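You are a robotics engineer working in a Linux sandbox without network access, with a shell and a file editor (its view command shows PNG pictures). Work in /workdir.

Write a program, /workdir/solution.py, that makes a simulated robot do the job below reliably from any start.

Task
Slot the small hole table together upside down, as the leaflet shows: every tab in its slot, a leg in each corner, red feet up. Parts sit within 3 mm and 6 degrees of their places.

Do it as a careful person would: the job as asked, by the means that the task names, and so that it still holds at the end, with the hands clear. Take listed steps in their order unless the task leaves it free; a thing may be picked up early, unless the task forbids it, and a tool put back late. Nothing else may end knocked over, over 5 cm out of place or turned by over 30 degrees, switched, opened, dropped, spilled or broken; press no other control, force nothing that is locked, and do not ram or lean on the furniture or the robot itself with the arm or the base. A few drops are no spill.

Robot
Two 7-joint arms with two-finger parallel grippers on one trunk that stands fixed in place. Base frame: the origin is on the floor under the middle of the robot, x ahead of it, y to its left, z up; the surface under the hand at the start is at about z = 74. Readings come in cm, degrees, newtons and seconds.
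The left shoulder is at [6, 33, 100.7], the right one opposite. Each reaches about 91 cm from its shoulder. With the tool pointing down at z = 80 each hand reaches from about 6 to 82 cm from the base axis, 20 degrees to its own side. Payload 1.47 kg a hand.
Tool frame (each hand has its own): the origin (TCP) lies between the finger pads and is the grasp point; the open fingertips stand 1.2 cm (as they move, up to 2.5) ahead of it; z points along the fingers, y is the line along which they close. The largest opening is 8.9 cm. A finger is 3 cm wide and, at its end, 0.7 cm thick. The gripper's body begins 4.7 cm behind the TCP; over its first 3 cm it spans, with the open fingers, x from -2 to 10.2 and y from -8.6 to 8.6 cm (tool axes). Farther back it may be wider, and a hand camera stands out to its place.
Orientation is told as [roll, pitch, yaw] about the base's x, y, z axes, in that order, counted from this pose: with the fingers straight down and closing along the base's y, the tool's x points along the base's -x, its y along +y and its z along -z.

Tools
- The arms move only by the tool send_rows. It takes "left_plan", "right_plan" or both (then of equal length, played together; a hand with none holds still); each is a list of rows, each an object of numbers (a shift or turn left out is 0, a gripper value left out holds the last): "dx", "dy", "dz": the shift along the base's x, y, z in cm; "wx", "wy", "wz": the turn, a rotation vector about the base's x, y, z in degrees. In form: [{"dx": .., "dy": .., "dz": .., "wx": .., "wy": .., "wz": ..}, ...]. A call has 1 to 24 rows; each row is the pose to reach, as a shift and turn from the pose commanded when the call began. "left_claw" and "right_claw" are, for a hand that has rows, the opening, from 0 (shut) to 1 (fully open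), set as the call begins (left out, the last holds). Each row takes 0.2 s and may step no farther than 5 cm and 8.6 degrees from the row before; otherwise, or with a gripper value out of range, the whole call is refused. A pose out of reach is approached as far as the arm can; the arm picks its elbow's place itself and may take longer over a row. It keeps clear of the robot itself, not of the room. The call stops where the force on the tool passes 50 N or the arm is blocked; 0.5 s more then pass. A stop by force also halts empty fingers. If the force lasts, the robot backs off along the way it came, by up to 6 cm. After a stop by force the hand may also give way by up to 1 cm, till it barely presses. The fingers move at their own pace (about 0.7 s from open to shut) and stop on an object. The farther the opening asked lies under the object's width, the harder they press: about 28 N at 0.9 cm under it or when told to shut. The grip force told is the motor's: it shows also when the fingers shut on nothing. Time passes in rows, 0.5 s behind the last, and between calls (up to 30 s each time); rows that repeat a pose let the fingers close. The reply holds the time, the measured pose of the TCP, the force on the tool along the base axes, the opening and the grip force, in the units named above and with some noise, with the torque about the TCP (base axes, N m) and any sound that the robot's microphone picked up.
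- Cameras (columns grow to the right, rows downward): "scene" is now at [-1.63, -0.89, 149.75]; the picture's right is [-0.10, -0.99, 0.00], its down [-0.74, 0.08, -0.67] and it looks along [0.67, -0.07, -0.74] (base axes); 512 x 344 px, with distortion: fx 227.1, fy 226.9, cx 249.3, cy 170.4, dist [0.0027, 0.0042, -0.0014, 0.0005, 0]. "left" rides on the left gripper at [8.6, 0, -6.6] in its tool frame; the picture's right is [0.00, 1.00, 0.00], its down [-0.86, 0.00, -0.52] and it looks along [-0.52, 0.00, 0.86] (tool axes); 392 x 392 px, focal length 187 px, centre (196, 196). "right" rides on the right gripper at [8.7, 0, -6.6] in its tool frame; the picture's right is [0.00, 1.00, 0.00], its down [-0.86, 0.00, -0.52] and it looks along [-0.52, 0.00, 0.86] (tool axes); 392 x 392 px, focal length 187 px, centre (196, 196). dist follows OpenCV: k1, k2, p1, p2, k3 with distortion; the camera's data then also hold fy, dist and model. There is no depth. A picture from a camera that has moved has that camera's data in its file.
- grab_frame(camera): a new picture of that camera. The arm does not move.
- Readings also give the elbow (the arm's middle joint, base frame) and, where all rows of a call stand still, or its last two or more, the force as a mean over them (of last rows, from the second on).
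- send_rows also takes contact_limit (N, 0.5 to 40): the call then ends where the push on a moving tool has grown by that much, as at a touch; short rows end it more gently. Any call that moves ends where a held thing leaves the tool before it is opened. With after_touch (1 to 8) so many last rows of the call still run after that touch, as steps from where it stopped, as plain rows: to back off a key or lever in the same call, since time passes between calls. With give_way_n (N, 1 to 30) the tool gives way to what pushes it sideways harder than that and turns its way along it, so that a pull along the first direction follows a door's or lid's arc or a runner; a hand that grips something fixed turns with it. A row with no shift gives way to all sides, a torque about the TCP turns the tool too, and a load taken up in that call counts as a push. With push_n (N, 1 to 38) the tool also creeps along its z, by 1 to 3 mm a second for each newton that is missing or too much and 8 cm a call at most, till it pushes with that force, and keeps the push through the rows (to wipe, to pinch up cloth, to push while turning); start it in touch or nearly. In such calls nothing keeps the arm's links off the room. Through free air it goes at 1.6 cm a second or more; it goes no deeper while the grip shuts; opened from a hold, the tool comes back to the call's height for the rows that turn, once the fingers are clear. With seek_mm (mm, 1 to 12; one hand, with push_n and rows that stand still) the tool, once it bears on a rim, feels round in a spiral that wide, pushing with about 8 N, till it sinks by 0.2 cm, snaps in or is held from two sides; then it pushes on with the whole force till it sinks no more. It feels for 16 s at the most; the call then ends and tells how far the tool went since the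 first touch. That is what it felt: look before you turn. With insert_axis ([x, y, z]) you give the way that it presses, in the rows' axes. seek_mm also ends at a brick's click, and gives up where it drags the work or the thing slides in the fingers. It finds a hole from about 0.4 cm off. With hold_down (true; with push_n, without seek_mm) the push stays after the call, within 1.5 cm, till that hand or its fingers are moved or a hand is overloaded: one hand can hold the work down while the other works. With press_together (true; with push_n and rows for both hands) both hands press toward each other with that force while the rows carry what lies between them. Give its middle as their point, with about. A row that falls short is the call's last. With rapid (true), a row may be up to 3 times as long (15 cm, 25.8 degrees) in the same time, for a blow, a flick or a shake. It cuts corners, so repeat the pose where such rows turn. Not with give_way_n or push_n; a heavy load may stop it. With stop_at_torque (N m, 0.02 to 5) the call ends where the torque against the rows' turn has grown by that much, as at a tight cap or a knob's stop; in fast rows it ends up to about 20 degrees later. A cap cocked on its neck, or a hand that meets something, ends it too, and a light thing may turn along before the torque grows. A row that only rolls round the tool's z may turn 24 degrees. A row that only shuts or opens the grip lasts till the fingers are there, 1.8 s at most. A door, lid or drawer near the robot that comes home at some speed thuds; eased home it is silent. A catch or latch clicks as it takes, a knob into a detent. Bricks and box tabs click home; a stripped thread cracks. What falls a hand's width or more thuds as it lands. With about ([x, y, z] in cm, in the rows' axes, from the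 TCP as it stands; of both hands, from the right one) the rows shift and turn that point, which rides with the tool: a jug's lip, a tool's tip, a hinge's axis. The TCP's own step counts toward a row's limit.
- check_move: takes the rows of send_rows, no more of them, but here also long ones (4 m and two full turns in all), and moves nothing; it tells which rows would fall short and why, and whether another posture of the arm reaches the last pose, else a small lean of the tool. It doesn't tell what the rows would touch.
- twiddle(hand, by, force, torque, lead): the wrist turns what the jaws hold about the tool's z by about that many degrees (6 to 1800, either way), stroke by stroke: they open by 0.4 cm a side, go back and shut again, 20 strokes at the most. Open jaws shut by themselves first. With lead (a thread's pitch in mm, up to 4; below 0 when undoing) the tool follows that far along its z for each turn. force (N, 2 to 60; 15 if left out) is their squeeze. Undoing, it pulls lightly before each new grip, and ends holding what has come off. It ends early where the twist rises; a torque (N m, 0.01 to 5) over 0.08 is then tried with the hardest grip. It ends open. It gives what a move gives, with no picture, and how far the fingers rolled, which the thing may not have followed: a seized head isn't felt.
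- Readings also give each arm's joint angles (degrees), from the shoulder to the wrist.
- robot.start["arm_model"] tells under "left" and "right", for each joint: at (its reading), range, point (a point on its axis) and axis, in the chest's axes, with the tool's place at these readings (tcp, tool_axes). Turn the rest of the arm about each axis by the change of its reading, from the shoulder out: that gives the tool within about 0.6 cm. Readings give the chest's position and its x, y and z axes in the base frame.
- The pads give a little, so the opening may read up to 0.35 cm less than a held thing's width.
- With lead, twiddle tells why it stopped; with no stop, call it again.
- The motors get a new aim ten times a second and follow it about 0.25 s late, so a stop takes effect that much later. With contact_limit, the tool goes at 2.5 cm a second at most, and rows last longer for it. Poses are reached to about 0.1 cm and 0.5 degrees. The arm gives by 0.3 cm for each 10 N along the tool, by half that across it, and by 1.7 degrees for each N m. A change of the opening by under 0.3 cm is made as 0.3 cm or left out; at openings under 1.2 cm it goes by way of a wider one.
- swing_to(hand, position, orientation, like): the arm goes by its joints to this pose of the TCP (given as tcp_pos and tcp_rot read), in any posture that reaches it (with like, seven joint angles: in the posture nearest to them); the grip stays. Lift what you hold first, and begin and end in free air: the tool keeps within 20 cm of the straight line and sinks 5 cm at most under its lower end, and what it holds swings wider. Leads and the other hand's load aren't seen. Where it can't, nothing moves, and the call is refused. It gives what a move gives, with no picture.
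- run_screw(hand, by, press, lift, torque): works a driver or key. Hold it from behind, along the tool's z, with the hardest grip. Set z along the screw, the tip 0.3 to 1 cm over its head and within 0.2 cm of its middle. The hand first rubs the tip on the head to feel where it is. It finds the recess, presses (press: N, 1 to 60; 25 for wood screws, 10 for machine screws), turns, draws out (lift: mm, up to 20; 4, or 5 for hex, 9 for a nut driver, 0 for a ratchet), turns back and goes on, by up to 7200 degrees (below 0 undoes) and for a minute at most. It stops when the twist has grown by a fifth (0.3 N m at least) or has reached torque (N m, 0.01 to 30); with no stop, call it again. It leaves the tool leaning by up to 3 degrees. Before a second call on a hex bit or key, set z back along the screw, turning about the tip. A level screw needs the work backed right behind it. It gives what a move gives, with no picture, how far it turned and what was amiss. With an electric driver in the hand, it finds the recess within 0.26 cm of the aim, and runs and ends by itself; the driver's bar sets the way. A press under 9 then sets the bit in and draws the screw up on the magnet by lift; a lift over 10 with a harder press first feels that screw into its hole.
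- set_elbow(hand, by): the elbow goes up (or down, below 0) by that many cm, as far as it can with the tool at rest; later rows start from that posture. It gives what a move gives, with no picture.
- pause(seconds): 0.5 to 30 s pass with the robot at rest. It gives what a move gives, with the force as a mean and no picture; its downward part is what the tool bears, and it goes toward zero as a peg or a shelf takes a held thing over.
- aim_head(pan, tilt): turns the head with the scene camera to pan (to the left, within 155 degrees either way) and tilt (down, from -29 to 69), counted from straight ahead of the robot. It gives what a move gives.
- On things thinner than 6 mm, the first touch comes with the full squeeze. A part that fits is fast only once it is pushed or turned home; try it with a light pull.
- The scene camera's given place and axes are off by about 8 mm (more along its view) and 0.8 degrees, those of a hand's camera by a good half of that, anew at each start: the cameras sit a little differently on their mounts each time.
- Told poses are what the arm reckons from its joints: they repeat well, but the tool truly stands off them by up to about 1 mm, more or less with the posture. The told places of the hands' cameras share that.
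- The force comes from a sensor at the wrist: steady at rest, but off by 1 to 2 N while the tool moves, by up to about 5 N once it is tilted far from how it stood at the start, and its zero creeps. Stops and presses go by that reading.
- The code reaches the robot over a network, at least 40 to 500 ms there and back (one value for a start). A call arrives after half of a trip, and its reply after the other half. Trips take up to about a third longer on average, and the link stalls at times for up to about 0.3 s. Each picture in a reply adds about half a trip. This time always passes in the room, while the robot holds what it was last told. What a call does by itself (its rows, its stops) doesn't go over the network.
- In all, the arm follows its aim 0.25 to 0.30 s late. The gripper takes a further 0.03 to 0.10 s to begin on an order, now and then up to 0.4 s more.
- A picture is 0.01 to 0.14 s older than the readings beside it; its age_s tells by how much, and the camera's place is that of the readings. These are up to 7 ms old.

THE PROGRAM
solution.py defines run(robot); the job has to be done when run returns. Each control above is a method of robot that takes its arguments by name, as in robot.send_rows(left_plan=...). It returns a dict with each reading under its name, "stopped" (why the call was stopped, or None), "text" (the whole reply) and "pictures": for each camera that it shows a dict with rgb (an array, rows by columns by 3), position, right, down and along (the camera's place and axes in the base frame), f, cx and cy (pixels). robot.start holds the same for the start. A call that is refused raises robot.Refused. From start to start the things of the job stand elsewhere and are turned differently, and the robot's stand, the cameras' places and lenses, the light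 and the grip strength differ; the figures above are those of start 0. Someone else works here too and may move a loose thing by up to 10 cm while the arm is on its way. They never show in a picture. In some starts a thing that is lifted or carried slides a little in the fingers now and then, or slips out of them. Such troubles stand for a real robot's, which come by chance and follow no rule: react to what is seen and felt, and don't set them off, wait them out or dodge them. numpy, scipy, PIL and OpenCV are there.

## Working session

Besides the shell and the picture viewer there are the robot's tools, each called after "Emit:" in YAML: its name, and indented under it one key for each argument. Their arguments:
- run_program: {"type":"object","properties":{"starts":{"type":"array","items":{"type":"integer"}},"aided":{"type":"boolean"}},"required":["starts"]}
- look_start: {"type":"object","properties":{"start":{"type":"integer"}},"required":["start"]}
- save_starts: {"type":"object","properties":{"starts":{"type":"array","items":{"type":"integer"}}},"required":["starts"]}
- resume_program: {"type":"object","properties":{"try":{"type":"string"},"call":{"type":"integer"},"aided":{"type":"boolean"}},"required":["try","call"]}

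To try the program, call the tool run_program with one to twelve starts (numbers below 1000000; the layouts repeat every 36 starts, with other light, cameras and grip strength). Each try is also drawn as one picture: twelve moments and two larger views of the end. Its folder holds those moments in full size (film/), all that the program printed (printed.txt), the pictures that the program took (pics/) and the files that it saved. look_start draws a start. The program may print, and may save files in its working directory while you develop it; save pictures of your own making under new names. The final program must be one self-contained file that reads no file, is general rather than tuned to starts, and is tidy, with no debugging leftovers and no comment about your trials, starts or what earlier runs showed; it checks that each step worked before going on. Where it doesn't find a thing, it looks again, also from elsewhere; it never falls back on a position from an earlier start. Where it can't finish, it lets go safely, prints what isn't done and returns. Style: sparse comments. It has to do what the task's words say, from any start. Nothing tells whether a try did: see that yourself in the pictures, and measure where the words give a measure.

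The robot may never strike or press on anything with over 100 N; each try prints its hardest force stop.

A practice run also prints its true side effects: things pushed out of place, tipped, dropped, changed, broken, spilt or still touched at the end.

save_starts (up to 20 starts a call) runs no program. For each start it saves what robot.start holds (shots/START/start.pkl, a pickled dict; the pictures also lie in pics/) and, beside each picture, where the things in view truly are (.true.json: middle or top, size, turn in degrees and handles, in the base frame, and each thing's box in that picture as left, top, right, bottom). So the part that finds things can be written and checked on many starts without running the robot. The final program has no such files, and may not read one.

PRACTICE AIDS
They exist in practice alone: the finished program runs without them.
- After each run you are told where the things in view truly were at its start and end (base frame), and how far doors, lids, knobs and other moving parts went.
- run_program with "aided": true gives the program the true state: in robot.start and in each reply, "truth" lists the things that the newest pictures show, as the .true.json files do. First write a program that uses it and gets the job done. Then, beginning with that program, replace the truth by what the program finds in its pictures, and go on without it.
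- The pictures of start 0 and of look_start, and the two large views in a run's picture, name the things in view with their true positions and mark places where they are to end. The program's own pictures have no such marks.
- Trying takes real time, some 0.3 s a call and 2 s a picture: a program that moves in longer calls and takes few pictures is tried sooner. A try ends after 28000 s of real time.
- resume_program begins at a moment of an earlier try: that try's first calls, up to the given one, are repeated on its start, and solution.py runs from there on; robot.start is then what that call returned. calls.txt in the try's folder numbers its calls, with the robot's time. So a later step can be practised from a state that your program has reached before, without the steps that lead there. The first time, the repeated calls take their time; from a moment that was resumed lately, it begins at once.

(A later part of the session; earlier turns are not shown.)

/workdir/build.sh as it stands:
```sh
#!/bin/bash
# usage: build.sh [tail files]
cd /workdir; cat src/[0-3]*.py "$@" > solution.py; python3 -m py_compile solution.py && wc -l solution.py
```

```bash
cd /workdir && cat src/30_scene.py
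```

```text
# ---------------------------------------------------------------- what stands where

TABLE_TOP = box(frame(z=TABLE), (20, 130), (-120, 120), (-5, 0))

Shove = collections.namedtuple('Shove', 'merit part hand poses motion path blocking')
Failure = collections.namedtuple('Failure', 'hand pose reach')


class Scene:
    """What is known of the kit and the table, and the plans that follow from it."""

    def __init__(self, hands):
        self.hands = hands
        self.plate = None
        self.fitted = []
        self.loose = []
        self.missing = []
        self.crooked = []
        self.walls = []
        self.slots = []
        self.failed = []
        self.jams = []
        self.furniture = [TABLE_TOP]
        self.area = self.room = None

    def assembly(self):
        return [self.plate] + [seat.on(self.plate.pose) for seat in self.fitted]

    def parts(self):
        return (self.assembly() if self.plate else []) + self.loose

    def obstacles(self, *but):
        parts = self.parts()
        for other in but:
            same = [part for part in parts if part.kind == other.kind and distance(part.pose, other.pose) < 0.8]
            if same:
                parts.remove(min(same, key=lambda part: distance(part.pose, other.pose)))
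        return [part.box for part in parts]

    def rack_boxes(self):
        """A rack is two combs, joined by a low rail just inside either end slot."""
        boxes = []
        for slot in self.slots:
            bar, foot = 6 if 'long' in slot.kind else 7.75, shifted(slot.pose, z=-RACK_TOP)
            boxes += [box(foot, (x - 0.6, x + 0.6), (-1.7, 1.7), (0, 2.3)) for x in (-bar, bar)]
            beside = [apply(inverse(foot), other.centre)[1] / 2 for other in self.slots
                      if 0 < distance(other.pose, slot.pose) < 5]
            boxes += [box(foot, (-bar, bar), (y - 0.6, y + 0.6), (0, 0.4)) for y in beside if len(beside) == 1]
        return boxes

    def loose_legs(self, but=None):
        return [part for part in self.loose if part.kind == 'leg' and part.upright and part is not but]

    def open_seats(self, kind):
        return [seat for seat in SEATS if seat.kind == kind and seat not in self.fitted]

    def due(self):
        """The kind of part that the leaflet's present step takes."""
        return next((kind for kind in STEPS if self.open_seats(kind)), None)

    def astray(self, part):
        over_plate = box(self.plate.pose, *((-half, half) for half in PLATE_HALF), (0, 15))
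        return not part.upright or clearance([part.box], [over_plate]) < 0

    def map_table(self, views):
        """Maps the bare table, and takes what stands behind the plate for a wall."""
        self.area = Area.around(self.plate.pose, 50, 0.5)
        racks = self.rack_boxes() + [grown(slot.box, 0.3) for slot in self.slots]
        self.room = self.area.bare_table(views, self.obstacles() + racks)
        x, y = self.plate.pose[:2, 3]
        for side in np.arange(y - 20, y + 21, 4):
            ahead = np.c_[np.arange(x + 14, x + 46), np.full(32, side)]
            for foot in ahead[~self.on_table(ahead)][:1]:
                self.walls.append(box(frame(*foot, TABLE, tilt=15), (1, 6), (-2, 2), (0, 25)))
        self.furniture = [TABLE_TOP] + self.rack_boxes() + self.walls

    def on_table(self, points):
        filled = cv2.morphologyEx((self.room > 0).astype(np.float32), cv2.MORPH_CLOSE, np.ones((11, 11)))
        return self.area.value(filled, points) > 0.5

    def room_for(self, part, hand_pose, grasp, slack=0):
        """The standing parts in the way of the hand as it grips at that pose, or None if something else is."""
        half, tip = grasp.opening / 2, -fingertip(grasp.opening)
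        shape = [*gripper_boxes(grasp.opening), box(frame(), (-1.5, 1.5), (-half, half), (tip, tip + 7))]
        gripper = carried(hand_pose, shape)

        def meets(boxes, gap, slack=0):
            return clearance(gripper, boxes) < gap - slack or (
                by_edges(grasp) and clearance(carried(hand_pose @ frame(z=-0.5), shape), boxes) < -0.05 - slack)

        others = [other for other in self.loose if distance(other.pose, part.pose) > 0.01]
        movable = [other for other in others if other.upright and (other.kind == 'leg' or not part.upright)]
        fallen = [other for other in others if not other.upright]
        if (clearance(gripper, [TABLE_TOP]) < 0.2 or meets([other.box for other in fallen], -0.5)
                or meets(self.obstacles(part, *movable, *fallen) + self.furniture[1:], 0.2, slack)):
            return None
        return [other for other in movable
                if distance(other.pose, hand_pose) < 35 and meets([other.box], 0.6 if other.kind == 'leg' else 0.2)]

    def setbacks(self, hand, pose):
        """How often a hand has failed at about that pose; the nearer, the more it counts."""
        gaps = [max(distance(pose, other) / reach, np.linalg.norm(turn_between(pose, other)) / (10 + 3 * reach))
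                for who, other, reach in self.failed if who is hand]
        return sum(1.6 - gap for gap in gaps if gap < 1)

    def jams_at(self, part):
        """The directions in which a part could not be moved from about where it lies."""
        return [direction for centre, direction in self.jams if np.linalg.norm(centre - part.centre) < 6]

    def ways_to_hold(self, part, grasps=None, slack=0):
        """Plans, as yet without an end, for taking a part; the best come first. slack narrows the margins."""
        ways = []
        grasps = fitting_grasps(part.kind) if grasps is None else grasps
        for pose, grasp in itertools.product(alike(part.kind, part.pose), grasps):
            at = pose @ grasp.pose
            eases = {hand: hand.ease(at) for hand in self.hands}
            blocking = self.room_for(part, at, grasp, slack) if max(eases.values()) > -np.inf else None
            for hand, ease in eases.items():
                if blocking is not None and ease > -np.inf:
                    merit = ease - grasp.cost - 3 * (len(blocking) + self.setbacks(hand, at))
                    ways.append(Plan(merit, part, hand, pose, grasp, None, blocking))
        return sorted(ways, key=lambda way: -way.merit)

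    def best_plan(self, ways, target, check_room=True):
        """The best of the ways that also bring the part to target, or None."""
        plans = [way._replace(merit=way.merit + way.hand.ease(end @ way.grasp.hold), end=end)
                 for way in ways for end in alike(way.part.kind, target)]
        best = None
        for plan in sorted(plans, key=lambda plan: -plan.merit):
            if plan.merit <= (best.merit if best else -np.inf):
                break
            at = plan.end @ plan.grasp.hold
            blocking = self.room_for(plan.part, at, plan.grasp) if check_room else []
            if blocking is not None:
                merit = plan.merit - 3 * (len(blocking) + self.setbacks(plan.hand, at))
                if best is None or merit > best.merit:
                    best = plan._replace(merit=merit, blocking=plan.blocking + blocking)
        return best

    def pairing(self, ways, seats, plate_pose, check_room=True):
        """Shares out parts, given by their ways to hold, among seats: a merit, and seats with plans."""
        plans = [[self.best_plan(options, plate_pose @ seat.pose, check_room) for seat in seats] for options in ways]
        merits = np.array([[max(plan.merit, NO_PLAN + 1) if plan else NO_PLAN for plan in row] for row in plans])
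        pairs = list(zip(*linear_sum_assignment(merits, maximize=True)))
        return sum(merits[pair] for pair in pairs), [(seats[j], plans[i][j]) for i, j in pairs]

    def corridor(self, goal):
        """The plate's boxes on its way to a goal."""
        shift = (goal - self.plate.pose)[:2, 3]
        return [Part('plate', shifted(self.plate.pose, *share * shift)).box for share in np.linspace(0.2, 1, 5)]

    def drawing_effort(self, goal):
        """What it takes to draw the plate to a goal; infinite where it can't go."""
        corridor, legs = self.corridor(goal), self.loose_legs()
        fixed = self.rack_boxes() + [part.box for part in self.loose if part not in legs]
        inner = [(i * (PLATE_HALF[0] - 2), j * (PLATE_HALF[1] - 2), 0) for i in (-1, 0, 1) for j in (-1, 0, 1)]
        if (min(self.area.value(self.room, apply(step, inner)).min() for step in corridor) < 1
                or clearance(corridor, fixed) < min(0.6, clearance([self.plate.box], fixed) - 0.05)):
            return np.inf
        return 0.15 * distance(goal, self.plate.pose) + sum(clearance(corridor, [leg.box]) < 2 for leg in legs)

    def place_away_from(self, part):
        """Where to draw the plate so that it leaves room at a part beside it, or None."""
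        best, best_merit = None, -np.inf
        for far, turn in itertools.product((1.6, 3, 5), range(0, 360, 30)):
            goal = shifted(self.plate.pose, *far * frame(yaw=turn)[:2, 0])
            gap = clearance([Part('plate', goal).box], [part.box])
            merit = min(gap, 3) - self.drawing_effort(goal) if gap > 1.45 else -np.inf
            if merit > best_merit:
                best, best_merit = goal, merit
        return best

    def working_place(self):
        """Where the plate should lie for the arms to reach all its open seats."""
        ways = {kind: [self.ways_to_hold(part) for part in self.loose if part.kind == kind] for kind in STRIPS}
        leg_holds = [[pose @ grasp.hold for pose in alike('leg', seat.pose) for grasp in fitting_grasps('leg')[::2]]
                     for seat in self.open_seats('leg')]

        def merit(pose):
            if not any(ways.values()):
                return sum(max([NO_PLAN] + [hand.ease(pose @ hold) for hand in self.hands for hold in holds])
                           for holds in leg_holds)
            return sum(self.pairing(options, self.open_seats(kind), pose, False)[0]
                       for kind, options in ways.items() if options)

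        best, best_merit = self.plate.pose, merit(self.plate.pose) + 3
        for x, y in itertools.product(range(-24, 7, 2), np.arange(-12, 12.1, 1.5)):
            goal = shifted(self.plate.pose, x, y)
            effort = self.drawing_effort(goal) if best_merit < 0 else np.inf
            if -effort > best_merit and merit(goal) - effort > best_merit:
                best, best_merit = goal, merit(goal) - effort
        return best

    def free_spots(self, part, roll, keep_clear):
        """Poses, with their merits, in which a part so rolled rests on the bare table."""
        shape = Part(part.kind, frame(roll=roll)).box
        reach = np.abs(shape[:3, :3]) @ shape[3, :3]
        resting = frame(*(0, 0, TABLE + reach[2]) - shape[:3, 3], roll=roll)
        corners = [(i * max(reach[0] - 2, 0), j * max(reach[1] - 2, 0), 0) for i in (-1, 0, 1) for j in (-1, 1)]
        others = self.obstacles(part) + self.furniture[1:] + list(keep_clear)
        points = self.area.points[::4, ::4][self.room[::4, ::4] > 4]
        spots = []
        for point, yaw in itertools.product(points, range(0, 360 if roll else 90 if part.kind == 'leg' else 180, 45)):
            place = frame(*point, 0, yaw)
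            bare = self.area.value(self.room, apply(place, corners)).min()
            gap = clearance([Part(part.kind, place @ resting).box], others) if bare > 4 else 0
            if gap > 1.5:
                tight = (bare < 5) + (gap < 2.5)
                merit = min(gap, 7) + min(bare, 8) / 2 - 3 * tight - np.linalg.norm(point - part.centre[:2]) / 12
                spots.append((merit, place @ resting))
        return sorted(spots, key=lambda spot: -spot[0])

    def prospect(self, part, pose):
        """How well a part could be dealt with from another pose."""
        resting, part.pose = part.pose, pose
        if part.upright:
            plans = [self.pairing([self.ways_to_hold(part)], self.open_seats(part.kind), self.plate.pose)[1][0][1]]
        elif part.kind == 'leg':
            plans = self.ways_to_hold(part, [grasp for grasp in rescue_grasps('leg') if grasp.pose[2, 2] > 0.6])
        else:
            flat = Part(part.kind, pose @ frame(roll=90 - angles(pose)[2] % 180))
            plans = self.ways_to_hold(flat, edge_grasps(part.kind))
        part.pose = resting
        return plans[0].merit if plans and plans[0] else -np.inf

    def parking_plan(self, ways, roll=0, keep_clear=(), look_ahead=True):
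        """A plan to set a part on the bare table, standing or rolled onto its side, or None."""
        ways = [way for way in ways if not way.blocking
                and any((end @ way.grasp.hold)[2, 2] > 0.2 for end in alike(way.part.kind, frame(roll=roll)))][:40]
        best, best_merit = None, -np.inf
        for merit, pose in self.free_spots(ways[0].part, roll, keep_clear)[:1500] if ways else ():
            if merit + ways[0].merit <= best_merit:
                break
            plan = self.best_plan(ways, pose)
            if plan is None or plan.blocking:
                continue
            merit += plan.merit
            if look_ahead and merit > best_merit:
                merit += self.prospect(plan.part, pose)
            if merit > best_merit:
                best, best_merit = plan, merit
        return best

    def clearing_plan(self, part, keep_clear):
        """A plan to park a standing part that is in the way, or None."""
        grasps = fitting_grasps(part.kind) + (pinches() if part.kind in STRIPS else [])
        return self.parking_plan(self.ways_to_hold(part, grasps), 0, keep_clear, look_ahead=part.kind in STRIPS)

    def shove_plan(self, part, chance):
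        """The best push that brings a part into the open, or None."""
        legs, fingers = self.loose_legs(part), gripper_boxes(0)
        others = self.obstacles(part, *legs) + self.furniture[1:]
        long_half = part.box[:3, :3] @ (part.box[3, :3] * (part.box[3, :3] > 5))
        grasps = cheapest(edge_grasps(part.kind), 24) + cheapest(rescue_grasps(part.kind), 24)

        def margins(motion):
            bare = self.area.value(self.room, apply(motion, part.centre + np.outer((0, -0.8, 0.8), long_half)))
            return np.minimum([clearance([part.on(motion).box], others), *bare], (0.6, 4, 1, 1))

        def gain(motion):
            resting, part.pose = part.pose, motion @ part.pose
            merit = max([NO_PLAN - 4] + [way.merit for way in self.ways_to_hold(part, grasps)])
            merit += min(clearance([part.box], others), 3)
            part.pose = resting
            return merit + margins(motion)[1] + 2 * chance.random()

        least, shoves = margins(frame()) - (0.3, 0.6, 0.6, 0.6), []
        for contact, motions in pushes(part):
            motions = list(itertools.takewhile(lambda motion: (margins(motion) > least).all(), motions))
            jams = sum(direction @ contact[:2, 0] > 0.5 for direction in self.jams_at(part))
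            gains = {count: gain(motions[count]) - count / 16 - 6 * jams
                     for count in (3, 6, 12, 20, 30) if count < len(motions)}
            for pose, cost in pushing_poses(part, contact) if gains else ():
                poses = [pose] + [motion @ shifted(pose, *0.5 * contact[:2, 0]) for motion in motions]
                for count in gains:
                    path = np.vstack([carried(pose, fingers) for pose in poses[:count + 2:2]])
                    if clearance(path, others) < 0.1:
                        break
                    path = np.vstack([path, [part.on(motion).box for motion in motions[1:count + 1]]])
                    blocking = [leg for leg in legs if clearance(path, [leg.box]) < 0.6]
                    for hand in self.hands:
                        merit = gains[count] + min(hand.ease(pose), hand.ease(poses[count + 1])) - cost
                        merit -= 2 * len(blocking) + 3 * self.setbacks(hand, pose)
                        shoves.append(Shove(merit, part, hand, poses[:count + 2], motions[count], path, blocking))
        return max((shove for shove in shoves if shove.merit > -np.inf), key=lambda shove: shove.merit, default=None)

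    def handover_plan(self, way):
        """A plan by which the other hand takes a strip, held by its edges in that way, by its faces; or None."""
        kind, giver = way.part.kind, way.hand
        taker = next(hand for hand in self.hands if hand is not giver)
        fingers = gripper_boxes(way.grasp.opening)
        takings = []
        for turn, x, tilt in itertools.product((0, 180), np.arange(-7, 7.1, 0.5), (0, 15, 30)):
            hold = frame(x, 0, -0.6, tilt=tilt)
            grasp = Grasp(hold, hold, STRIP_THICK, 2.2, abs(x) / 2 + abs(tilt - 15) / 30)
            if clearance(carried(frame(yaw=turn) @ hold, gripper_boxes(2.2)), carried(way.grasp.hold, fingers)) > 1.3:
                takings.append((turn, grasp))
        takings = sorted(takings, key=lambda taking: taking[1].cost)[:12]
        obstacles, best = self.obstacles(way.part) + self.furniture, None
        for x, y, z, yaw, roll in itertools.product((44, 52), (0, -8, 8), (12, 20), range(0, 360, 15), (-45, 45)):
            pose = frame(x, y, TABLE + z, yaw, roll=roll)
            giving = pose @ way.grasp.hold
            ease = giver.ease(giving) - z / 20 - abs(y) / 20
            for turn, grasp in takings if ease > -np.inf else ():
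                taking = pose @ frame(yaw=turn) @ grasp.hold
                apart = giver.outward * (giving - taking)[1, 2]
                merit = ease + taker.ease(taking) - grasp.cost + 2 * apart
                if apart > 0.6 and merit > (best.merit if best else -np.inf) and clearance(
                        np.vstack([carried(giving, fingers), carried(taking, fingers)]), obstacles) > 2:
                    best = Plan(merit, Part(kind, pose), taker, pose @ frame(yaw=turn), grasp, None, [])
        return best
```

```bash
cd /workdir && sed -n 1,400p src/31_job.py
```

```text
# ---------------------------------------------------------------- the job

STIFFNESS = 21.0
ARM_GIVE = 0.6
PATIENCE = 24

# Heights above its seat at which a part may catch on something. It rests on the first
# when it is set down 1 cm nearer the plate's middle along the axes in ASIDE.
RIMS = {'long rib': (0.5,), 'cross rib': (4.5, 2.25, 0.5), 'long apron': (5.0, 4.5, 0.5),
        'short apron': (5.0, 4.5, 0.5), 'leg': (4.5,)}
ASIDE = {'long rib': (0, 1), 'cross rib': (1, 1), 'long apron': (0, 1), 'short apron': (1, 0), 'leg': (1, 1)}


class DeadEnd(Exception):
    """The job can't be finished."""


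def search_patterns():
    """Sweeps across a part's seat, as shifts and turns, that widen until it finds its way in."""
    for x, turn, reach in ((0, 0, 0.2), (0.1, 0, 0.2), (-0.1, 0, 0.2), (0, 0.6, 0.2), (0, -0.6, 0.2),
                           (0.2, 0, 0.3), (-0.2, 0, 0.3), (0.1, 0.6, 0.3), (-0.1, -0.6, 0.3),
                           (0.1, -0.6, 0.3), (-0.1, 0.6, 0.3), (0.3, 0, 0.3), (-0.3, 0, 0.3)):
        yield [frame(x, 0, 0.3, turn)] + [frame(x, y * reach, 0, turn) for y in (0, 0.5, 1, 0.5, 0, -0.5, -1, -0.5, 0)]


class Job(Scene):
    def __init__(self, robot):
        super().__init__([Hand(robot, side) for side in ('left', 'right')])
        self.robot = robot
        self.busy = self.hands[0]
        self.doubts = []
        self.done = False
        self.moves = collections.Counter()
        self.misses = 0
        self.chance = np.random.default_rng(0)

    # Moving about

    def holder(self):
        return next((hand for hand in self.hands if hand.held), None)

    def around(self, hand):
        """All that a hand might meet."""
        return self.obstacles() + [TABLE_TOP] + [b for other in self.hands if other is not hand for b in other.boxes()]

    def use(self, hand):
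        """Sends every other empty hand out of the way, and unwinds an arm that needs it."""
        for other in self.hands:
            if not other.held and (other.cramped() or other is not hand and not other.at(other.home)):
                self.travel(other, other.home, FULL_OPENING)
                if other.cramped():
                    log('   UNWIND', other.side, other.joints)
                    other.swing(other.home, self.around(other))
        self.busy = hand or self.busy

    def passing_height(self, hand, goal):
        """A load passes as low as it can, an empty hand above all parts."""
        across, lowest = np.hypot(*(goal - hand.pose)[:2, 3]), min(hand.pose[2, 3], goal[2, 3])
        if across < (2 if hand.held else 0.6) and np.linalg.norm(turn_between(hand.pose, goal)) < 3:
            return lowest
        if across > 10 and not hand.held:
            lowest = max(lowest, TABLE + 16)
        for obstacles in (self.around(hand), self.obstacles() + [TABLE_TOP]):
            for z in np.arange(lowest, TABLE + 35):
                start, end = at_least(hand.pose, z), at_least(goal, z)
                if all(clearance(hand.boxes(pose), obstacles) > 1 for pose in [start] + hand.way(start, end, 2)):
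                    return z
        return TABLE + 35

    def travel(self, hand, goal, opening=None):
        """Up, across and down."""
        z = self.passing_height(hand, goal)
        start, end = at_least(hand.pose, z), at_least(goal, z)
        if distance(hand.pose, start) > 0.1 and not hand.move(start, step=3):
            raise Trouble('the hand met something on its way up')
        with self.attempt(hand, goal, 9):
            through = hand.move(end, opening=opening)
            if through and not hand.at(end) and (hand.cramped() or not hand.at(end, 3)):
                hs(hand, '   SWING to %s joints %s from' % (show(end), hand.joints))
                high = TABLE + self.chance.uniform(26, 34)
                hand.move(at_least(hand.pose, high))
                hand.swing(at_least(end, high), self.around(hand))
                through = hand.move(end)
            if through and hand.at(end) and distance(end, goal) > 0.1:
                through = hand.move(goal, step=2.5, contact_limit=12)
            if not through:
                hs(hand, '   MET on the way to %s at' % show(goal))
                raise Trouble('the hand met something on its way')
            if not hand.at(goal):
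                hs(hand, '   SHORT of %s joints %s at' % (show(goal), hand.joints))
                raise OutOfReach('the hand could not get to where it was going')

    @contextlib.contextmanager
    def attempt(self, hand, pose, reach):
        """Notes a failure, so that later plans keep away from that pose."""
        try:
            yield
        except Trouble as trouble:
            if not isinstance(trouble, Slipped):
                self.failed.append(Failure(hand, pose, reach))
            raise

    def withdraw(self):
        """Takes the hands out of whatever they are among."""
        for hand in sorted(self.hands, key=lambda hand: bool(hand.held)):
            if hand.pose[2, 3] < TABLE + 24:
                hand.move(hand.pose, opening=max(2.2, hand.width + 1))
                clear = shifted(hand.pose, *6 * way_out(hand.pose))
                hand.move(clear, at_least(clear, TABLE + 18), step=2)

    def look_at(self, hand, target, yaw=180, tilt=25, away=28):
        pose = hand.viewpoint(np.maximum(target, (40, -60, 0)), yaw, tilt, away)
        if pose is None:
            return []
        self.use(hand)
        with contextlib.suppress(OutOfReach):
            self.travel(hand, at_least(pose, TABLE + (26 if hand.held else 16)), FULL_OPENING)
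        view = hand.look()
        view.blockers += [hand.load().box] if hand.held else []
        return [view]

    def look_around(self, spot, away=25):
        """Views of a spot from above and from several sides."""
        hand = self.holder() or min(self.hands, key=lambda hand: abs(hand.shoulder[1] - spot[1]))
        target = np.r_[spot[:2], TABLE + 3]
        return [view for x, y, tilt in ((0, -11, 30), (0, 0, 25), (0, 11, 30), (10, 0, 20), (0, 0, 55))
                for view in self.look_at(hand, target + (x, y, 0), 180, tilt, away)]

    def glance(self, hand, pose):
        """A view from beside and above a pose of the hand."""
        self.travel(hand, max((shifted(pose, *side * pose[:2, 1], 10) for side in (-8, 8)), key=hand.reserve), 2.2)
        hand.rest()
        return hand.look()

    # Finding the kit

    def unfold(self):
        for hand in self.hands:
            above = at_least(hand.pose, hand.home[2, 3])
            hand.move(above, frame(*hand.home[:3, 3], *angles(above)), opening=FULL_OPENING)
        for hand in self.hands:
            hand.swing(hand.home, self.around(hand))

    def places_to_search(self):
        """Where the hands' cameras are to look for the plate: where the head's suggests, then across the table."""
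        for pan in (0, 25, -25):
            self.use(None)
            self.robot.aim_head(pan=pan, tilt=45)
            view = View(self.robot.grab_frame(camera='scene')['pictures']['scene'])
            area = Area((30, 95), (-50, 50), 0.4)
            yield area.search([view], PLATE_TOP, top_outline('plate'), range(0, 180, 3), 1, 2)[0][0]
        for y in (0, 20, -20):
            yield frame(60, y, TABLE)

    def calibrate(self, hand):
        """Views of the plate from all round, which also tell how the hand's camera sits."""
        for _ in range(3):
            views, plates = [], []
            for x, y, turn, tilt, away in ((0, 0, 0, 30, 30), (0, 0, -90, 30, 27), (0, 0, -50, 0, 27),
                                           (-4, 0, 45, 15, 28), (-8, 8, 0, 10, 34), (0, 14, 0, 30, 28)):
                target = self.plate.pose[:3, 3] + (x, y * hand.outward, 0)
                for view in self.look_at(hand, target, 180 + turn * hand.outward, tilt, away):
                    views.append(view)
                    plates.append(find_plate([view], Area.around(self.plate.pose, 16), spread=(1, 1, 1, 5, 1, 1)))
                if not any(plates):
                    return []
            plates = [plate for plate in plates if plate]
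            mount, self.plate, support = calibrate(plates)
            log('mount', mount, show(self.plate.pose), support, len(plates))
            if len(plates) >= 4 and support > 0.75:
                hand.mount[:] = mount
                return views
            self.plate = Part('plate', frame(*plates[-1].pose[:2, 3], PLATE_TOP, heading(plates[-1].pose)))
        return []

    def survey(self):
        self.unfold()
        for guess in self.places_to_search():
            self.plate, views = Part('plate', guess), []
            for hand in self.hands:
                seen = self.calibrate(hand)
                if not seen:
                    break
                views += seen
                for x, y, tilt, away in ((0, 28, 30, 28), (6, 28, 35, 42), (-14, 28, 10, 36), (-20, 8, 20, 32)):
                    views += self.look_at(hand, self.plate.pose[:3, 3] + (x, y * hand.outward, 0), 180, tilt, away)
            else:
                break
        else:
            raise DeadEnd('the plate was not found')
        legs = find_standing_legs(views)
        strips = find_upright_strips(views, Area.around(self.plate.pose, 45), TABLE + RACK_TOP, STRIPS, 20,
                                     [leg.box for leg in legs])
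        self.slots = [Part(strip.kind, strip.pose) for strip in strips]
        for kind, places in STEPS.items():
            found = sorted((part for part in legs + strips if part.kind == kind), key=lambda part: -part.support)
            self.loose += found[:len(places)]
            self.missing += [Part(kind, self.plate.pose) for _ in places[len(found):]]
        self.map_table(views)
        log(*[f'{p.kind} {show(p.pose)[:4]} {p.support:.2f}' for p in self.loose], 'missing', [p.kind for p in self.missing])
        keep('survey', dict(views=[slim(v) for v in views], room=self.room))

    def follow_plate(self, views):
        """Updates the plate from views. Returns whether they showed it."""
        blockers = [part.box for part in self.loose + [hand.load() for hand in self.hands if hand.held]]
        plate = refine(self.plate, views, blockers, (0.5, 0.5, 0.03, 3, 0, 0), fitted=self.fitted)
        log('   plate', show(plate.pose)[:4], round(plate.support, 2), plate.count)
        if plate.support < 0.65 or plate.count < 40:
            found = find_plate(views, Area.around(self.plate.pose, 28), blockers, fitted=self.fitted,
                               yaws=heading(self.plate.pose) + np.arange(-60, 61, 2))
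            log('   PLATE SEARCHED', found and show(found.pose))
            plate = found or plate.support > 0.5 and plate.count > 150 and plate
        if plate:
            self.plate = Part('plate', shifted(plate.pose, z=PLATE_TOP - plate.pose[2, 3]))
        return bool(plate)

    def review(self, views, spot):
        """Counts the loose parts near a spot as missing if they don't show where they were."""
        for part in list(self.loose):
            if np.linalg.norm((part.centre - spot)[:2]) < 20:
                spread = (0.3, 0.3, 0.03, 3, 0, 0) if part.upright else (0.3, 0.3, 0.3, 2, 2, 2)
                seen = refit(part, views, self.obstacles(part), spread)
                log('   review', part.kind, show(inverse(part.pose) @ seen.pose), round(seen.support, 2), seen.count)
                if seen.support > 0.55:
                    part.pose = seen.pose
                elif sum(len(sight.edges) for sight in seen.sights) > 100:
                    self.loose.remove(part)
                    self.missing.append(part)

    def recognise(self, views, spot):
        """Finds as many of the missing parts as show near a spot."""
        while self.missing:
            found = []
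            for kind in sorted({part.kind for part in self.missing}):
                hints = [part for part in self.missing + self.slots if part.kind == kind]
                found += Stray(kind, views, self.parts(), self.on_table).find(spot, hints)
                keep('search%04d' % self.robot.n, dict(views=[slim(v) for v in views], known=[bare(p) for p in self.parts()], kind=kind, spot=spot, hints=[bare(p) for p in hints], area=self.area.__dict__, room=self.room))
            found = [part for part in found if clearance([part.box], self.walls + self.obstacles()) > -1.5]
            part = max(found, key=lambda part: part.merit, default=None)
            log('   FOUND', part and (part.kind, show(part.pose), round(part.support, 2), round(float(part.merit), 2)))
            if part is None:
                return
            self.account_for(part)
            self.loose.append(part)

    def account_for(self, part):
        self.missing.remove(min((lost for lost in self.missing if lost.kind == part.kind),
                                key=lambda lost: distance(lost.pose, part.pose)))

    def look_over(self, views, seats=SEATS):
        """Squares the views with the plate, and tells by them which seats are filled and which strips lean."""
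        for view in views:
            seen = refine(self.plate, [view], [part.box for part in self.loose], (0.15, 0.15, 0.15, 0.3, 0.3, 0.3),
                          (3, 2, 1.5), self.fitted)
            if seen.count > 150:
                view.told = self.plate.pose @ inverse(seen.pose) @ view.told
        for seat in seats:
            part, booked = seat.on(self.plate.pose), seat in self.fitted
            sought = any(lost.kind == part.kind for lost in self.missing)
            seen = (booked or sought) and presence(part, views, self.obstacles(part))
            if seen:
                likeness, lean = seen
                log('   check' if booked and likeness > 0.45 and abs(lean) < 2 and len(seats) > 1 else '   CHECK', part.kind, booked, round(likeness, 2), lean)
                if booked and likeness < 0.3:
                    self.fitted.remove(seat)
                    self.missing.append(part)
                elif not booked and likeness > 0.35:
                    self.fitted.append(seat)
                    self.account_for(part)
                self.crooked = [other for other in self.crooked if other is not seat]
                if seat in self.fitted and abs(lean) > 3:
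                    self.crooked.append(seat)

    def take_stock(self, spot):
        """Looks round a spot, and then farther afield, until the plate and all parts are accounted for."""
        grid = self.area.points[8::28, 8::28].reshape(-1, 2)
        grid = [np.r_[point, TABLE] for point in grid[self.on_table(grid)] if np.linalg.norm(point) < 95]
        plate_seen = False
        for away in (25, 33):
            visited, places = [], [spot]
            while places:
                views = self.look_around(places[0], away)
                visited.append(places[0])
                if views:
                    plate_seen |= self.follow_plate(views)
                    if plate_seen and np.linalg.norm((places[0] - self.plate.centre)[:2]) < 16:
                        self.look_over(views)
                    self.review(views, places[0])
                    self.recognise(views, places[0])
                wanted = [self.plate] * (not plate_seen) + self.missing
                if not wanted:
                    return
                places = sorted([wanted[0].centre] + grid, key=lambda place: np.linalg.norm(place - wanted[0].centre))
                places = [place for place in places if np.linalg.norm((visited - place)[:, :2], axis=1).min() > 8]
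        raise DeadEnd(f'a {wanted[0].kind} was not found')

    # Handling

    def sight(self, part, pose, view, spread):
        """The part's pose, nearest to the given one, as a view shows it."""
        seen = refit(Part(part.kind, pose), [view], self.obstacles(part), spread)
        log('   seen', show(inverse(pose) @ seen.pose), round(seen.support, 2), seen.count)
        if seen.support < 0.4:
            raise Trouble(f'the {part.kind} was no longer there')
        part.pose = seen.pose
        return seen.pose

    def approach(self, plan):
        """Brings the open fingers round a part, looking at it on the way in. Returns the part's pose."""
        part, hand, pose, grasp = plan.part, plan.hand, plan.start, plan.grasp
        spread = [0.4, 0.4, 0.01, 3, 0, 0] if part.upright else [0.3, 0.3, 0.2, 1.5, 1.5, 1.5]
        self.use(hand)
        if grasp.width == STRIP_THICK:
            # The hand will see the strip edge on, which tells little of its place along its length.
            spread[0] = 0.02
            if part.upright:
                pose = self.sight(part, pose, self.glance(hand, pose @ grasp.pose), (0.4, 0.4, 0.01, 3, 0, 2))
        for away in (6, 0):
            for _ in range(3):
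                goal = shifted(pose @ grasp.pose, *away * way_out(pose @ grasp.pose))
                if away:
                    self.travel(hand, goal, grasp.opening)
                elif not hand.move(goal, step=2.5, contact_limit=8) and distance(hand.pose, goal) > 0.6:
                    hs(hand, '   met')
                    raise Trouble(f'the fingers met something beside the {part.kind}')
                hand.rest()
                pose, before = self.sight(part, pose, hand.look(), spread), pose
                if distance(pose, before) < (0.3 if away else 0.2):
                    break
        return pose

    def close_on(self, hand, grasp):
        """Shuts the fingers, and once more farther over if they push the part aside."""
        if by_edges(grasp) and not hand.move(hand.pose @ frame(z=-1.4), step=0.15, contact_limit=3):
            hand.move(hand.pose @ frame(z=0.1))
        free = hand.force
        hand.grip(0)
        for _ in range(2):
            sideways = (hand.force - free) @ hand.pose[:3, 1]
            hs(hand, '   gripped %.1f' % sideways)
            if abs(sideways) > 3 and not by_edges(grasp):
                hand.move(hand.pose @ frame(y=np.sign(sideways) * 0.2), opening=grasp.width + 1)
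                hand.grip(0)

    def grasp(self, plan):
        part, hand, grasp = plan.part, plan.hand, plan.grasp
        log('take', part.kind, hand.side, show(plan.start), 'grasp', show(grasp.pose), 'merit', round(plan.merit, 1))
        with self.attempt(hand, plan.start @ grasp.pose, 1.3):
            pose = self.approach(plan)
            self.close_on(hand, grasp)
            offset = inverse(hand.pose) @ pose @ grasp.pose
            if hand.width > grasp.width + 0.1 and not np.allclose(grasp.pose, grasp.hold):
                # The part needs room to turn into line with the fingers.
                hand.move(shifted(hand.pose, *1.2 * way_out(hand.pose)), step=0.4)
                hs(hand, '   eased')
            if abs(hand.width - grasp.width) > min(0.7, 0.6 * grasp.width):
                raise Trouble(f'the fingers missed the {part.kind}')
        hand.held = Part(part.kind, frame(offset[0, 3], 0, offset[2, 3], tilt=angles(offset)[1]) @ inverse(grasp.hold))
        hand.grasp = grasp

    def take(self, plan):
        hand = plan.hand
        self.grasp(plan)
        self.loose.remove(plan.part)
        if not hand.move(shifted(hand.pose, *2 * way_out(hand.pose)), step=1, contact_limit=20):
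            self.loose.append(self.let_go(hand))
            raise Trouble(f'the {plan.part.kind} did not come free')

    def let_go(self, hand):
        part, hand.held = hand.load(), None
        self.draw_off(hand, hand.grasp)
        return part

    def draw_off(self, hand, grasp):
        """Opens and backs away. A strip is first left to stop swaying between the barely open fingers."""
        if grasp.width == STRIP_THICK:
            hand.grip(0.8)
            hand.rest(1.5)
        hand.grip(grasp.width + 1.4)
        hand.move(shifted(hand.pose, *4.5 * way_out(hand.pose)), step=1.5)

    def set_down(self, hand, depth, force=4):
        """Lowers the hand gently, by depth at most. Returns whether it touched."""
        touched = not hand.move(shifted(hand.pose, z=-depth), step=0.15, contact_limit=force)
        hs(hand, '   down')
        return touched

    def check_grip(self, hand, view):
        """Updates the held part's place in the fingers from the hand's own picture."""
        spread, reaches = (0.03, 0.05, 0.02, 0.3, 0.1, 0.02), (4, 3, 2, 1.5)
        if hand.held.kind == 'leg':
            spread, reaches = (0.3, 0.05, 0.05, 0.5, 0.5, 0.2), (8, 5, 3, 2, 1.5)
        elif by_edges(hand.grasp):
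            spread, reaches = (0.4, 0.2, 0.1, 4, 0.5, 3), (8, 5, 3, 2, 1.5)
        seen = refine(hand.load(), [view], (), spread, reaches)
        log('   grip', show(inverse(hand.load().pose) @ seen.pose), round(seen.support, 2), seen.count)
        hand.held.pose = inverse(hand.pose) @ seen.pose
        return seen.support
```

```bash
cd /workdir && sed -n 400,760p src/31_job.py
```

```text
        return seen.support

    def line_up(self, hand, place):
        """Holds the part at a place that is counted from the plate, going by the camera."""
        for _ in range(4):
            self.travel(hand, self.plate.pose @ place @ inverse(hand.held.pose))
            hand.rest()
            view = hand.look()
            self.check_grip(hand, view)
            stash(self, hand, view)
            if not self.follow_plate([view]):
                raise Trouble('the plate did not show')
            log('   miss', show(inverse(self.plate.pose @ place) @ hand.load().pose))
            if distance(self.plate.pose @ place, hand.load().pose) < 0.35:
                return
        raise Trouble(f'the {hand.held.kind} could not be lined up')

    def sound(self, hand, seat):
        """Sets the part down beside its seat to feel how low it hangs in the fingers."""
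        kind = hand.held.kind
        x, y = np.where(seat[:2, 3] > 0, -1, 1) * ASIDE[kind]
        landing = shifted(seat, x, y, RIMS[kind][0])
        height = 1.6 if kind == 'leg' else 3.2
        self.line_up(hand, shifted(landing, z=height))
        if not self.set_down(hand, height + 1):
            raise Trouble(f'the {kind} touched nothing')
        level = (self.plate.pose @ landing)[2, 3]
        if kind != 'leg' and abs(hand.load().pose[2, 3] - level) > 0.2:
            # A firmer push turns a strip that hangs askew until it rests on both sides.
            self.set_down(hand, 3.5, 11)
        log('   SAG', round(hand.load().pose[2, 3] - level, 2))
        hand.held.pose = inverse(hand.pose) @ shifted(hand.load().pose, z=level - hand.load().pose[2, 3])
        hand.move(shifted(hand.pose, z=0.7))

    def feel_in(self, hand, target):
        """Lowers the part into its seat under a light load, sweeping it wherever it catches."""
        kind, free, patterns = hand.held.kind, hand.force, search_patterns()
        to_hand, offset, aim = inverse(hand.held.pose), frame(), RIMS[kind][0] + 0.7
        home, caught = 0.2, False
        outward = np.sign((target - self.plate.pose)[:3, 3] @ target[:3, 1]) * ('apron' in kind)

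        def pose(height, shift):
            return target @ frame(y=0.2 * outward * (height > 1), z=height) @ shift @ to_hand

        hand.move(pose(aim, offset))
        for _ in range(50):
            height, load = hand.load().pose[2, 3] - target[2, 3], hand.force[2] - free[2]
            log('     ', show(inverse(target) @ hand.load().pose @ frame(z=-5)) + [0, 0, 5, 0, 0, 0], 'F', (hand.force - free) @ target[:3, :3], 'aim', round(aim, 2), (hand.stopped or '')[:30])
            if load < 3:
                stops = [rim + gap for rim in RIMS[kind] for gap in (0.25, -0.25) if rim + gap < aim - 0.2]
                lower = max(stops + [0.15]) if aim > 0.5 else aim - (5.5 - load) / STIFFNESS
                if lower < -1.2:
                    break
                poses = [pose(z, offset) for z in np.linspace(aim, lower, int((aim - lower) / 0.5) + 2)[1:]]
                through = hand.play(poses + poses[-1:], **({'contact_limit': 12} if aim - lower > 0.6 else {}))
                aim = lower if through else hand.load().pose[2, 3] - target[2, 3]
            elif height < home:
                return height > -0.3
            elif load > 10:
                aim += (load - 5.5) / STIFFNESS
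                hand.play([pose(aim, offset)] * 2)
            else:
                sweep = next(patterns, None)
                if sweep is None:
                    break
                if height < 0.8 and not caught:
                    home, caught = min(home, height - 0.3), True
                offset = sweep[-1]
                hand.play([pose(aim, shift) for shift in sweep + [offset]])
        return False

    def fit_part(self, seat, plan):
        hand, kind = plan.hand, seat.kind
        place = nearest_alike(kind, seat.pose, inverse(self.plate.pose) @ plan.end)
        # Legs that are in already leave a strip no room to be set down beside its seat.
        crowded = kind != 'leg' and any(other.kind == 'leg' for other in self.fitted)
        if not hand.held:
            self.take(plan)
        for _ in range(3):
            if not crowded:
                self.sound(hand, place)
            self.line_up(hand, shifted(place, *place[:2, 3] * 0.04 * crowded, RIMS[kind][0] + 0.7))
            if self.feel_in(hand, self.plate.pose @ place):
                break
            log('   RETRY')
            height = (hand.load().pose - self.plate.pose @ place)[2, 3]
            hand.move(shifted(hand.pose, z=RIMS[kind][0] + 1.6 - height), step=1)
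        else:
            raise Trouble(f'the {kind} did not go into its seat')
        self.fitted.append(seat)
        log('   FITTED', kind)
        release = hand.pose
        self.let_go(hand)
        views = [self.glance(hand, release)]
        if not self.follow_plate(views):
            raise Trouble('the plate did not show')
        self.look_over(views, [seat])

    def park(self, plan):
        """Carries out a plan that ends on the bare table."""
        hand, kind = plan.hand, plan.part.kind
        log('park at', show(plan.end))
        if not hand.held:
            self.take(plan)
        self.travel(hand, shifted(plan.end, z=4) @ inverse(hand.held.pose))
        if not self.set_down(hand, 5.5, 4 if kind == 'leg' else 10):
            self.room[np.linalg.norm(self.area.points - hand.load().centre[:2], axis=2) < 4] = 0
            raise Trouble(f'the {kind} touched nothing')
        part = Part(kind, plan.end)
        (self.loose if part.upright else self.missing).append(part)
        self.let_go(hand)

    def set_aside(self, hand):
        """Sets down the part that a hand holds: on the table, or for want of room on the plate."""
        part, ways = hand.load(), [present_hold(hand)]
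        plan = None if by_edges(hand.grasp) else self.parking_plan(ways) or self.parking_plan(ways, look_ahead=False)
        plan = plan or self.parking_plan(ways, 90, look_ahead=False) or self.parking_plan(ways, 135, look_ahead=False)
        if plan:
            return self.park(plan)
        self.travel(hand, shifted(hand.pose, *self.plate.centre + (0, 0, 20) - part.centre))
        if not self.set_down(hand, 21):
            raise Trouble(f'the {part.kind} touched nothing')
        self.missing.append(self.let_go(hand))

    def hand_over(self, way, offer):
        """Picks up a flat strip by its edges and passes it to the other hand."""
        giver, kind = way.hand, way.part.kind
        log('hand over at', show(offer.part.pose))
        self.take(way)
        self.travel(giver, offer.part.pose @ inverse(giver.held.pose))
        giver.rest()
        if self.check_grip(giver, giver.look()) < 0.45:
            raise Trouble(f'the {kind} swung round in the fingers')
        self.grasp(offer._replace(part=giver.load(), start=nearest_alike(kind, giver.load().pose, offer.start)))
        giver.held = None
        giver.grip(way.grasp.opening)
        giver.move(giver.pose @ frame(z=9), step=1.5)
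        self.use(offer.hand)
        if kind == self.due() and not self.crooked and not any(map(self.astray, self.loose)):
            seat, plan = self.pairing([[present_hold(offer.hand)]], self.open_seats(kind), self.plate.pose)[1][0]
            if plan and not plan.blocking:
                self.fit_part(seat, plan)

    def varied(self, grasps):
        """Grasps in an order that changes more, the longer the work has been stuck."""
        spread = max(0, self.moves[len(self.fitted)] - 3) / 2
        return [grasp._replace(cost=grasp.cost + spread * self.chance.random()) for grasp in grasps]

    def rescue(self, part):
        """One move toward getting a part to stand on the bare table, within reach."""
        log('RESCUE', part.kind, show(part.pose))
        if clearance([part.box], self.obstacles(part)) < -1.5:
            self.loose.remove(part)
            return self.missing.append(part)
        slack = min(0.4, 0.2 * len(self.jams_at(part)))
        ways = self.ways_to_hold(part, self.varied(rescue_grasps(part.kind)), slack)
        flat = self.ways_to_hold(part, self.varied(edge_grasps(part.kind)), slack)
        moves = []
        for way in [way for way in flat if not way.blocking][:6]:
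            offer = self.handover_plan(way)
            if offer:
                moves.append((way.merit - 3, self.hand_over, way, offer))
                break
        for options, roll, detour in ((ways, 0, 0), (flat, 90, 7), (ways, 90 if part.kind == 'leg' else 135, 6)):
            if options and all(move[0] < options[0].merit - detour for move in moves):
                plan = self.parking_plan(options, roll)
                moves += [(plan.merit - detour, self.park, plan)] if plan else []
        tried = []
        for way in sorted(flat + ways, key=lambda way: -way.merit):
            for other in way.blocking:
                if other not in tried and all(move[0] < way.merit - 2 for move in moves):
                    tried.append(other)
                    plan = self.clearing_plan(other, swept(way))
                    moves += [(way.merit - 2, self.park, plan)] if plan else []
        resort = 3 * self.misses - 9 - self.moves[len(self.fitted)] / 2
        if all(move[0] < resort for move in moves):
            plan = self.shove_plan(part, self.chance)
            moves += [(resort, self.shove, plan)] if plan else []
            beside = self.fitted and clearance([part.box], [self.plate.box]) < 1.5
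            goal = self.place_away_from(part) if beside else None
            moves += [] if goal is None else [(resort + self.chance.normal(), self.drag_plate, goal)]
        if not moves:
            self.jams.append((part.centre, np.zeros(2)))
            raise Trouble(f'the fingers had no room at a {part.kind}')
        _, move, *arguments = max(moves, key=lambda move: move[0])
        self.misses += 1
        move(*arguments)
        self.misses = 0
        if part in self.loose:
            self.doubts.append(part.centre)

    def shove(self, plan):
        """Pushes a part along with the closed fingertips, just above what it lies on."""
        part, hand, poses = plan.part, plan.hand, plan.poses
        if plan.blocking:
            return self.clear_away(plan.blocking[0], plan.path)
        log('SHOVE', hand.side, show(poses[0]), show(poses[-1]))
        course = (poses[1] - poses[0])[:2, 3] / distance(*poses[:2])
        self.failed.append(Failure(hand, poses[0], 1.3))
        self.use(hand)
        self.travel(hand, shifted(poses[0], z=1), 0)
        rise = (hand.pose - poses[0])[2, 3] + 0.1 if self.set_down(hand, 1.4, 3) else 0
        hand.move(shifted(poses[0], z=rise))
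        if hand.play([shifted(pose, z=rise) for pose in poses[1:] + poses[-1:]], contact_limit=10):
            part.pose = plan.motion @ part.pose
        else:
            self.jams.append((part.centre, course))
        hs(hand, '   shoved')
        back = shifted(hand.pose, *-0.5 * course)
        hand.move(back, shifted(back, z=4), step=1)

    def clear_away(self, leg, keep_clear):
        plan = self.clearing_plan(leg, keep_clear)
        if plan is None:
            raise Trouble('a leg stood in the way')
        self.park(plan)

    def straighten(self, seat):
        """Closes the fingers on a strip that leans in its slots."""
        ways = self.ways_to_hold(seat.on(self.plate.pose), self.varied(straightening_grasps()))
        log('STRAIGHTEN', seat.kind, len(ways))
        if not ways:
            raise Trouble(f'a {seat.kind} leaned where no hand could get at it')
        hand, grasp = ways[0].hand, ways[0].grasp
        if ways[0].blocking:
            return self.clear_away(ways[0].blocking[0], swept(ways[0]))
        place = inverse(self.plate.pose) @ ways[0].start @ grasp.pose
        self.use(hand)
        self.travel(hand, shifted(self.plate.pose @ place, z=5), grasp.opening)
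        hand.rest()
        if not self.follow_plate([hand.look()]):
            raise Trouble('the plate did not show')
        self.travel(hand, self.plate.pose @ place)
        hand.grip(0)
        self.draw_off(hand, grasp)
        self.doubts.append(self.plate.centre)

    def drag_plate(self, goal):
        """Draws the plate along by a strip that stands in it."""
        log('drag to', show(goal)[:4])
        corridor = self.corridor(goal)
        for leg in self.loose_legs():
            if clearance(corridor, [leg.box]) < 2:
                return self.clear_away(leg, corridor)
        shift = (goal - self.plate.pose)[:2, 3]
        ways = [way._replace(merit=way.merit + way.hand.ease(shifted(way.start @ way.grasp.hold, *shift)))
                for part in self.assembly() if part.kind in STRIPS for way in self.ways_to_hold(part)]
        plan = max(ways, key=lambda way: way.merit, default=None)
        if plan is None or plan.merit == -np.inf:
            raise Trouble('the plate could not be drawn nearer')
        if plan.blocking:
            return self.clear_away(plan.blocking[0], swept(plan))
        hand = plan.hand
        self.grasp(plan)
        try:
            # Drawn lengthwise, the strip creeps in the fingers and would ride up out of its slots.
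            eased = shifted(hand.aim, *shift, -0.1 - 0.06 * abs(shift @ plan.start[:2, 0]))
            end = shifted(eased, *ARM_GIVE * shift / np.linalg.norm(shift))
            hand.play(hand.way(hand.aim, end, 0.8) + [end, end, eased, eased])
            hs(hand, '   dragged')
            self.plate = Part('plate', shifted(self.plate.pose, *(hand.load().pose - plan.part.pose)[:2, 3]))
            self.let_go(hand)
        except Slipped:
            raise Trouble('the plate was not drawn along') from None
        self.doubts.append(self.plate.centre)

    # The steps

    def advance(self, kind):
        """Fits a part of that kind, or makes a move that this needs first."""
        parts, seats = [part for part in self.loose if part.kind == kind], self.open_seats(kind)
        pairs = self.pairing([self.ways_to_hold(part) for part in parts], seats, self.plate.pose)[1]
        pairs = [(seat, plan) for seat, plan in pairs if plan]
        if not pairs:
            return self.rescue(parts[0])
        seat, plan = max(pairs, key=lambda pair: pair[1].merit)
        if plan.blocking:
            return self.clear_away(plan.blocking[0], swept(plan))
        self.fit_part(seat, plan)

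    def check_work(self):
        views = self.look_around(self.plate.centre)
        if not self.follow_plate(views):
            raise Trouble('the plate did not show')
        self.look_over(views)
        keep('final', dict(views=[slim(v) for v in views], plate=self.plate.pose))
        self.done = not (self.missing or self.crooked)

    def step(self):
        while self.missing or self.doubts:
            spot = self.missing[0].centre if self.missing else self.doubts[0]
            self.withdraw()
            self.take_stock(spot)
            self.doubts = [other for other in self.doubts if np.linalg.norm((other - spot)[:2]) > 10]
        checkpoint(self)
        if self.holder():
            return self.unload()
        for part in self.loose:
            if self.astray(part):
                return self.rescue(part)
        if self.crooked:
            return self.straighten(self.crooked[0])
        if self.due() is None:
            return self.check_work()
        goal = self.working_place() if self.fitted else self.plate.pose
        if distance(goal, self.plate.pose) > 1:
            return self.drag_plate(goal)
        self.advance(self.due())

    def work(self):
        last = None
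        while not self.done:
            self.moves[len(self.fitted)] += 1
            if self.moves[len(self.fitted)] > PATIENCE:
                raise DeadEnd(last)
            try:
                self.step() if self.area else self.survey()
                last = 'no move brought it further'
            except (Trouble, self.robot.Refused) as trouble:
                log('TROUBLE', trouble)
                print('Setback:', trouble)
                last = str(trouble)
                self.doubts.append(self.busy.pose[:3, 3])
                if isinstance(trouble, Slipped):
                    self.missing.append(trouble.part)

    def leave(self):
        """Sets down whatever is held and takes the hands clear."""
        for move in (self.withdraw, self.unload, self.withdraw, lambda: self.use(None)):
            try:
                move()
            except (Trouble, DeadEnd, self.robot.Refused) as trouble:
                print('Setback:', trouble)

    def unload(self):
        if self.holder():
            self.set_aside(self.holder())


def run(robot):
    job = make_job(robot)
    try:
        job.work()
    except DeadEnd as reason:
        log('GAVE UP', reason)
        undone = [f'{len(job.open_seats(kind))} x {kind}' for kind in STEPS if job.open_seats(kind)]
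        print(f'Not done: {", ".join(undone) or "the last check"} ({reason}).')
    else:
        log('DONE')
        print('The table is assembled.')
    finally:
        job.leave()
```

```bash
cd /workdir && ./build.sh devtail.py
```

```text
2240 solution.py
```

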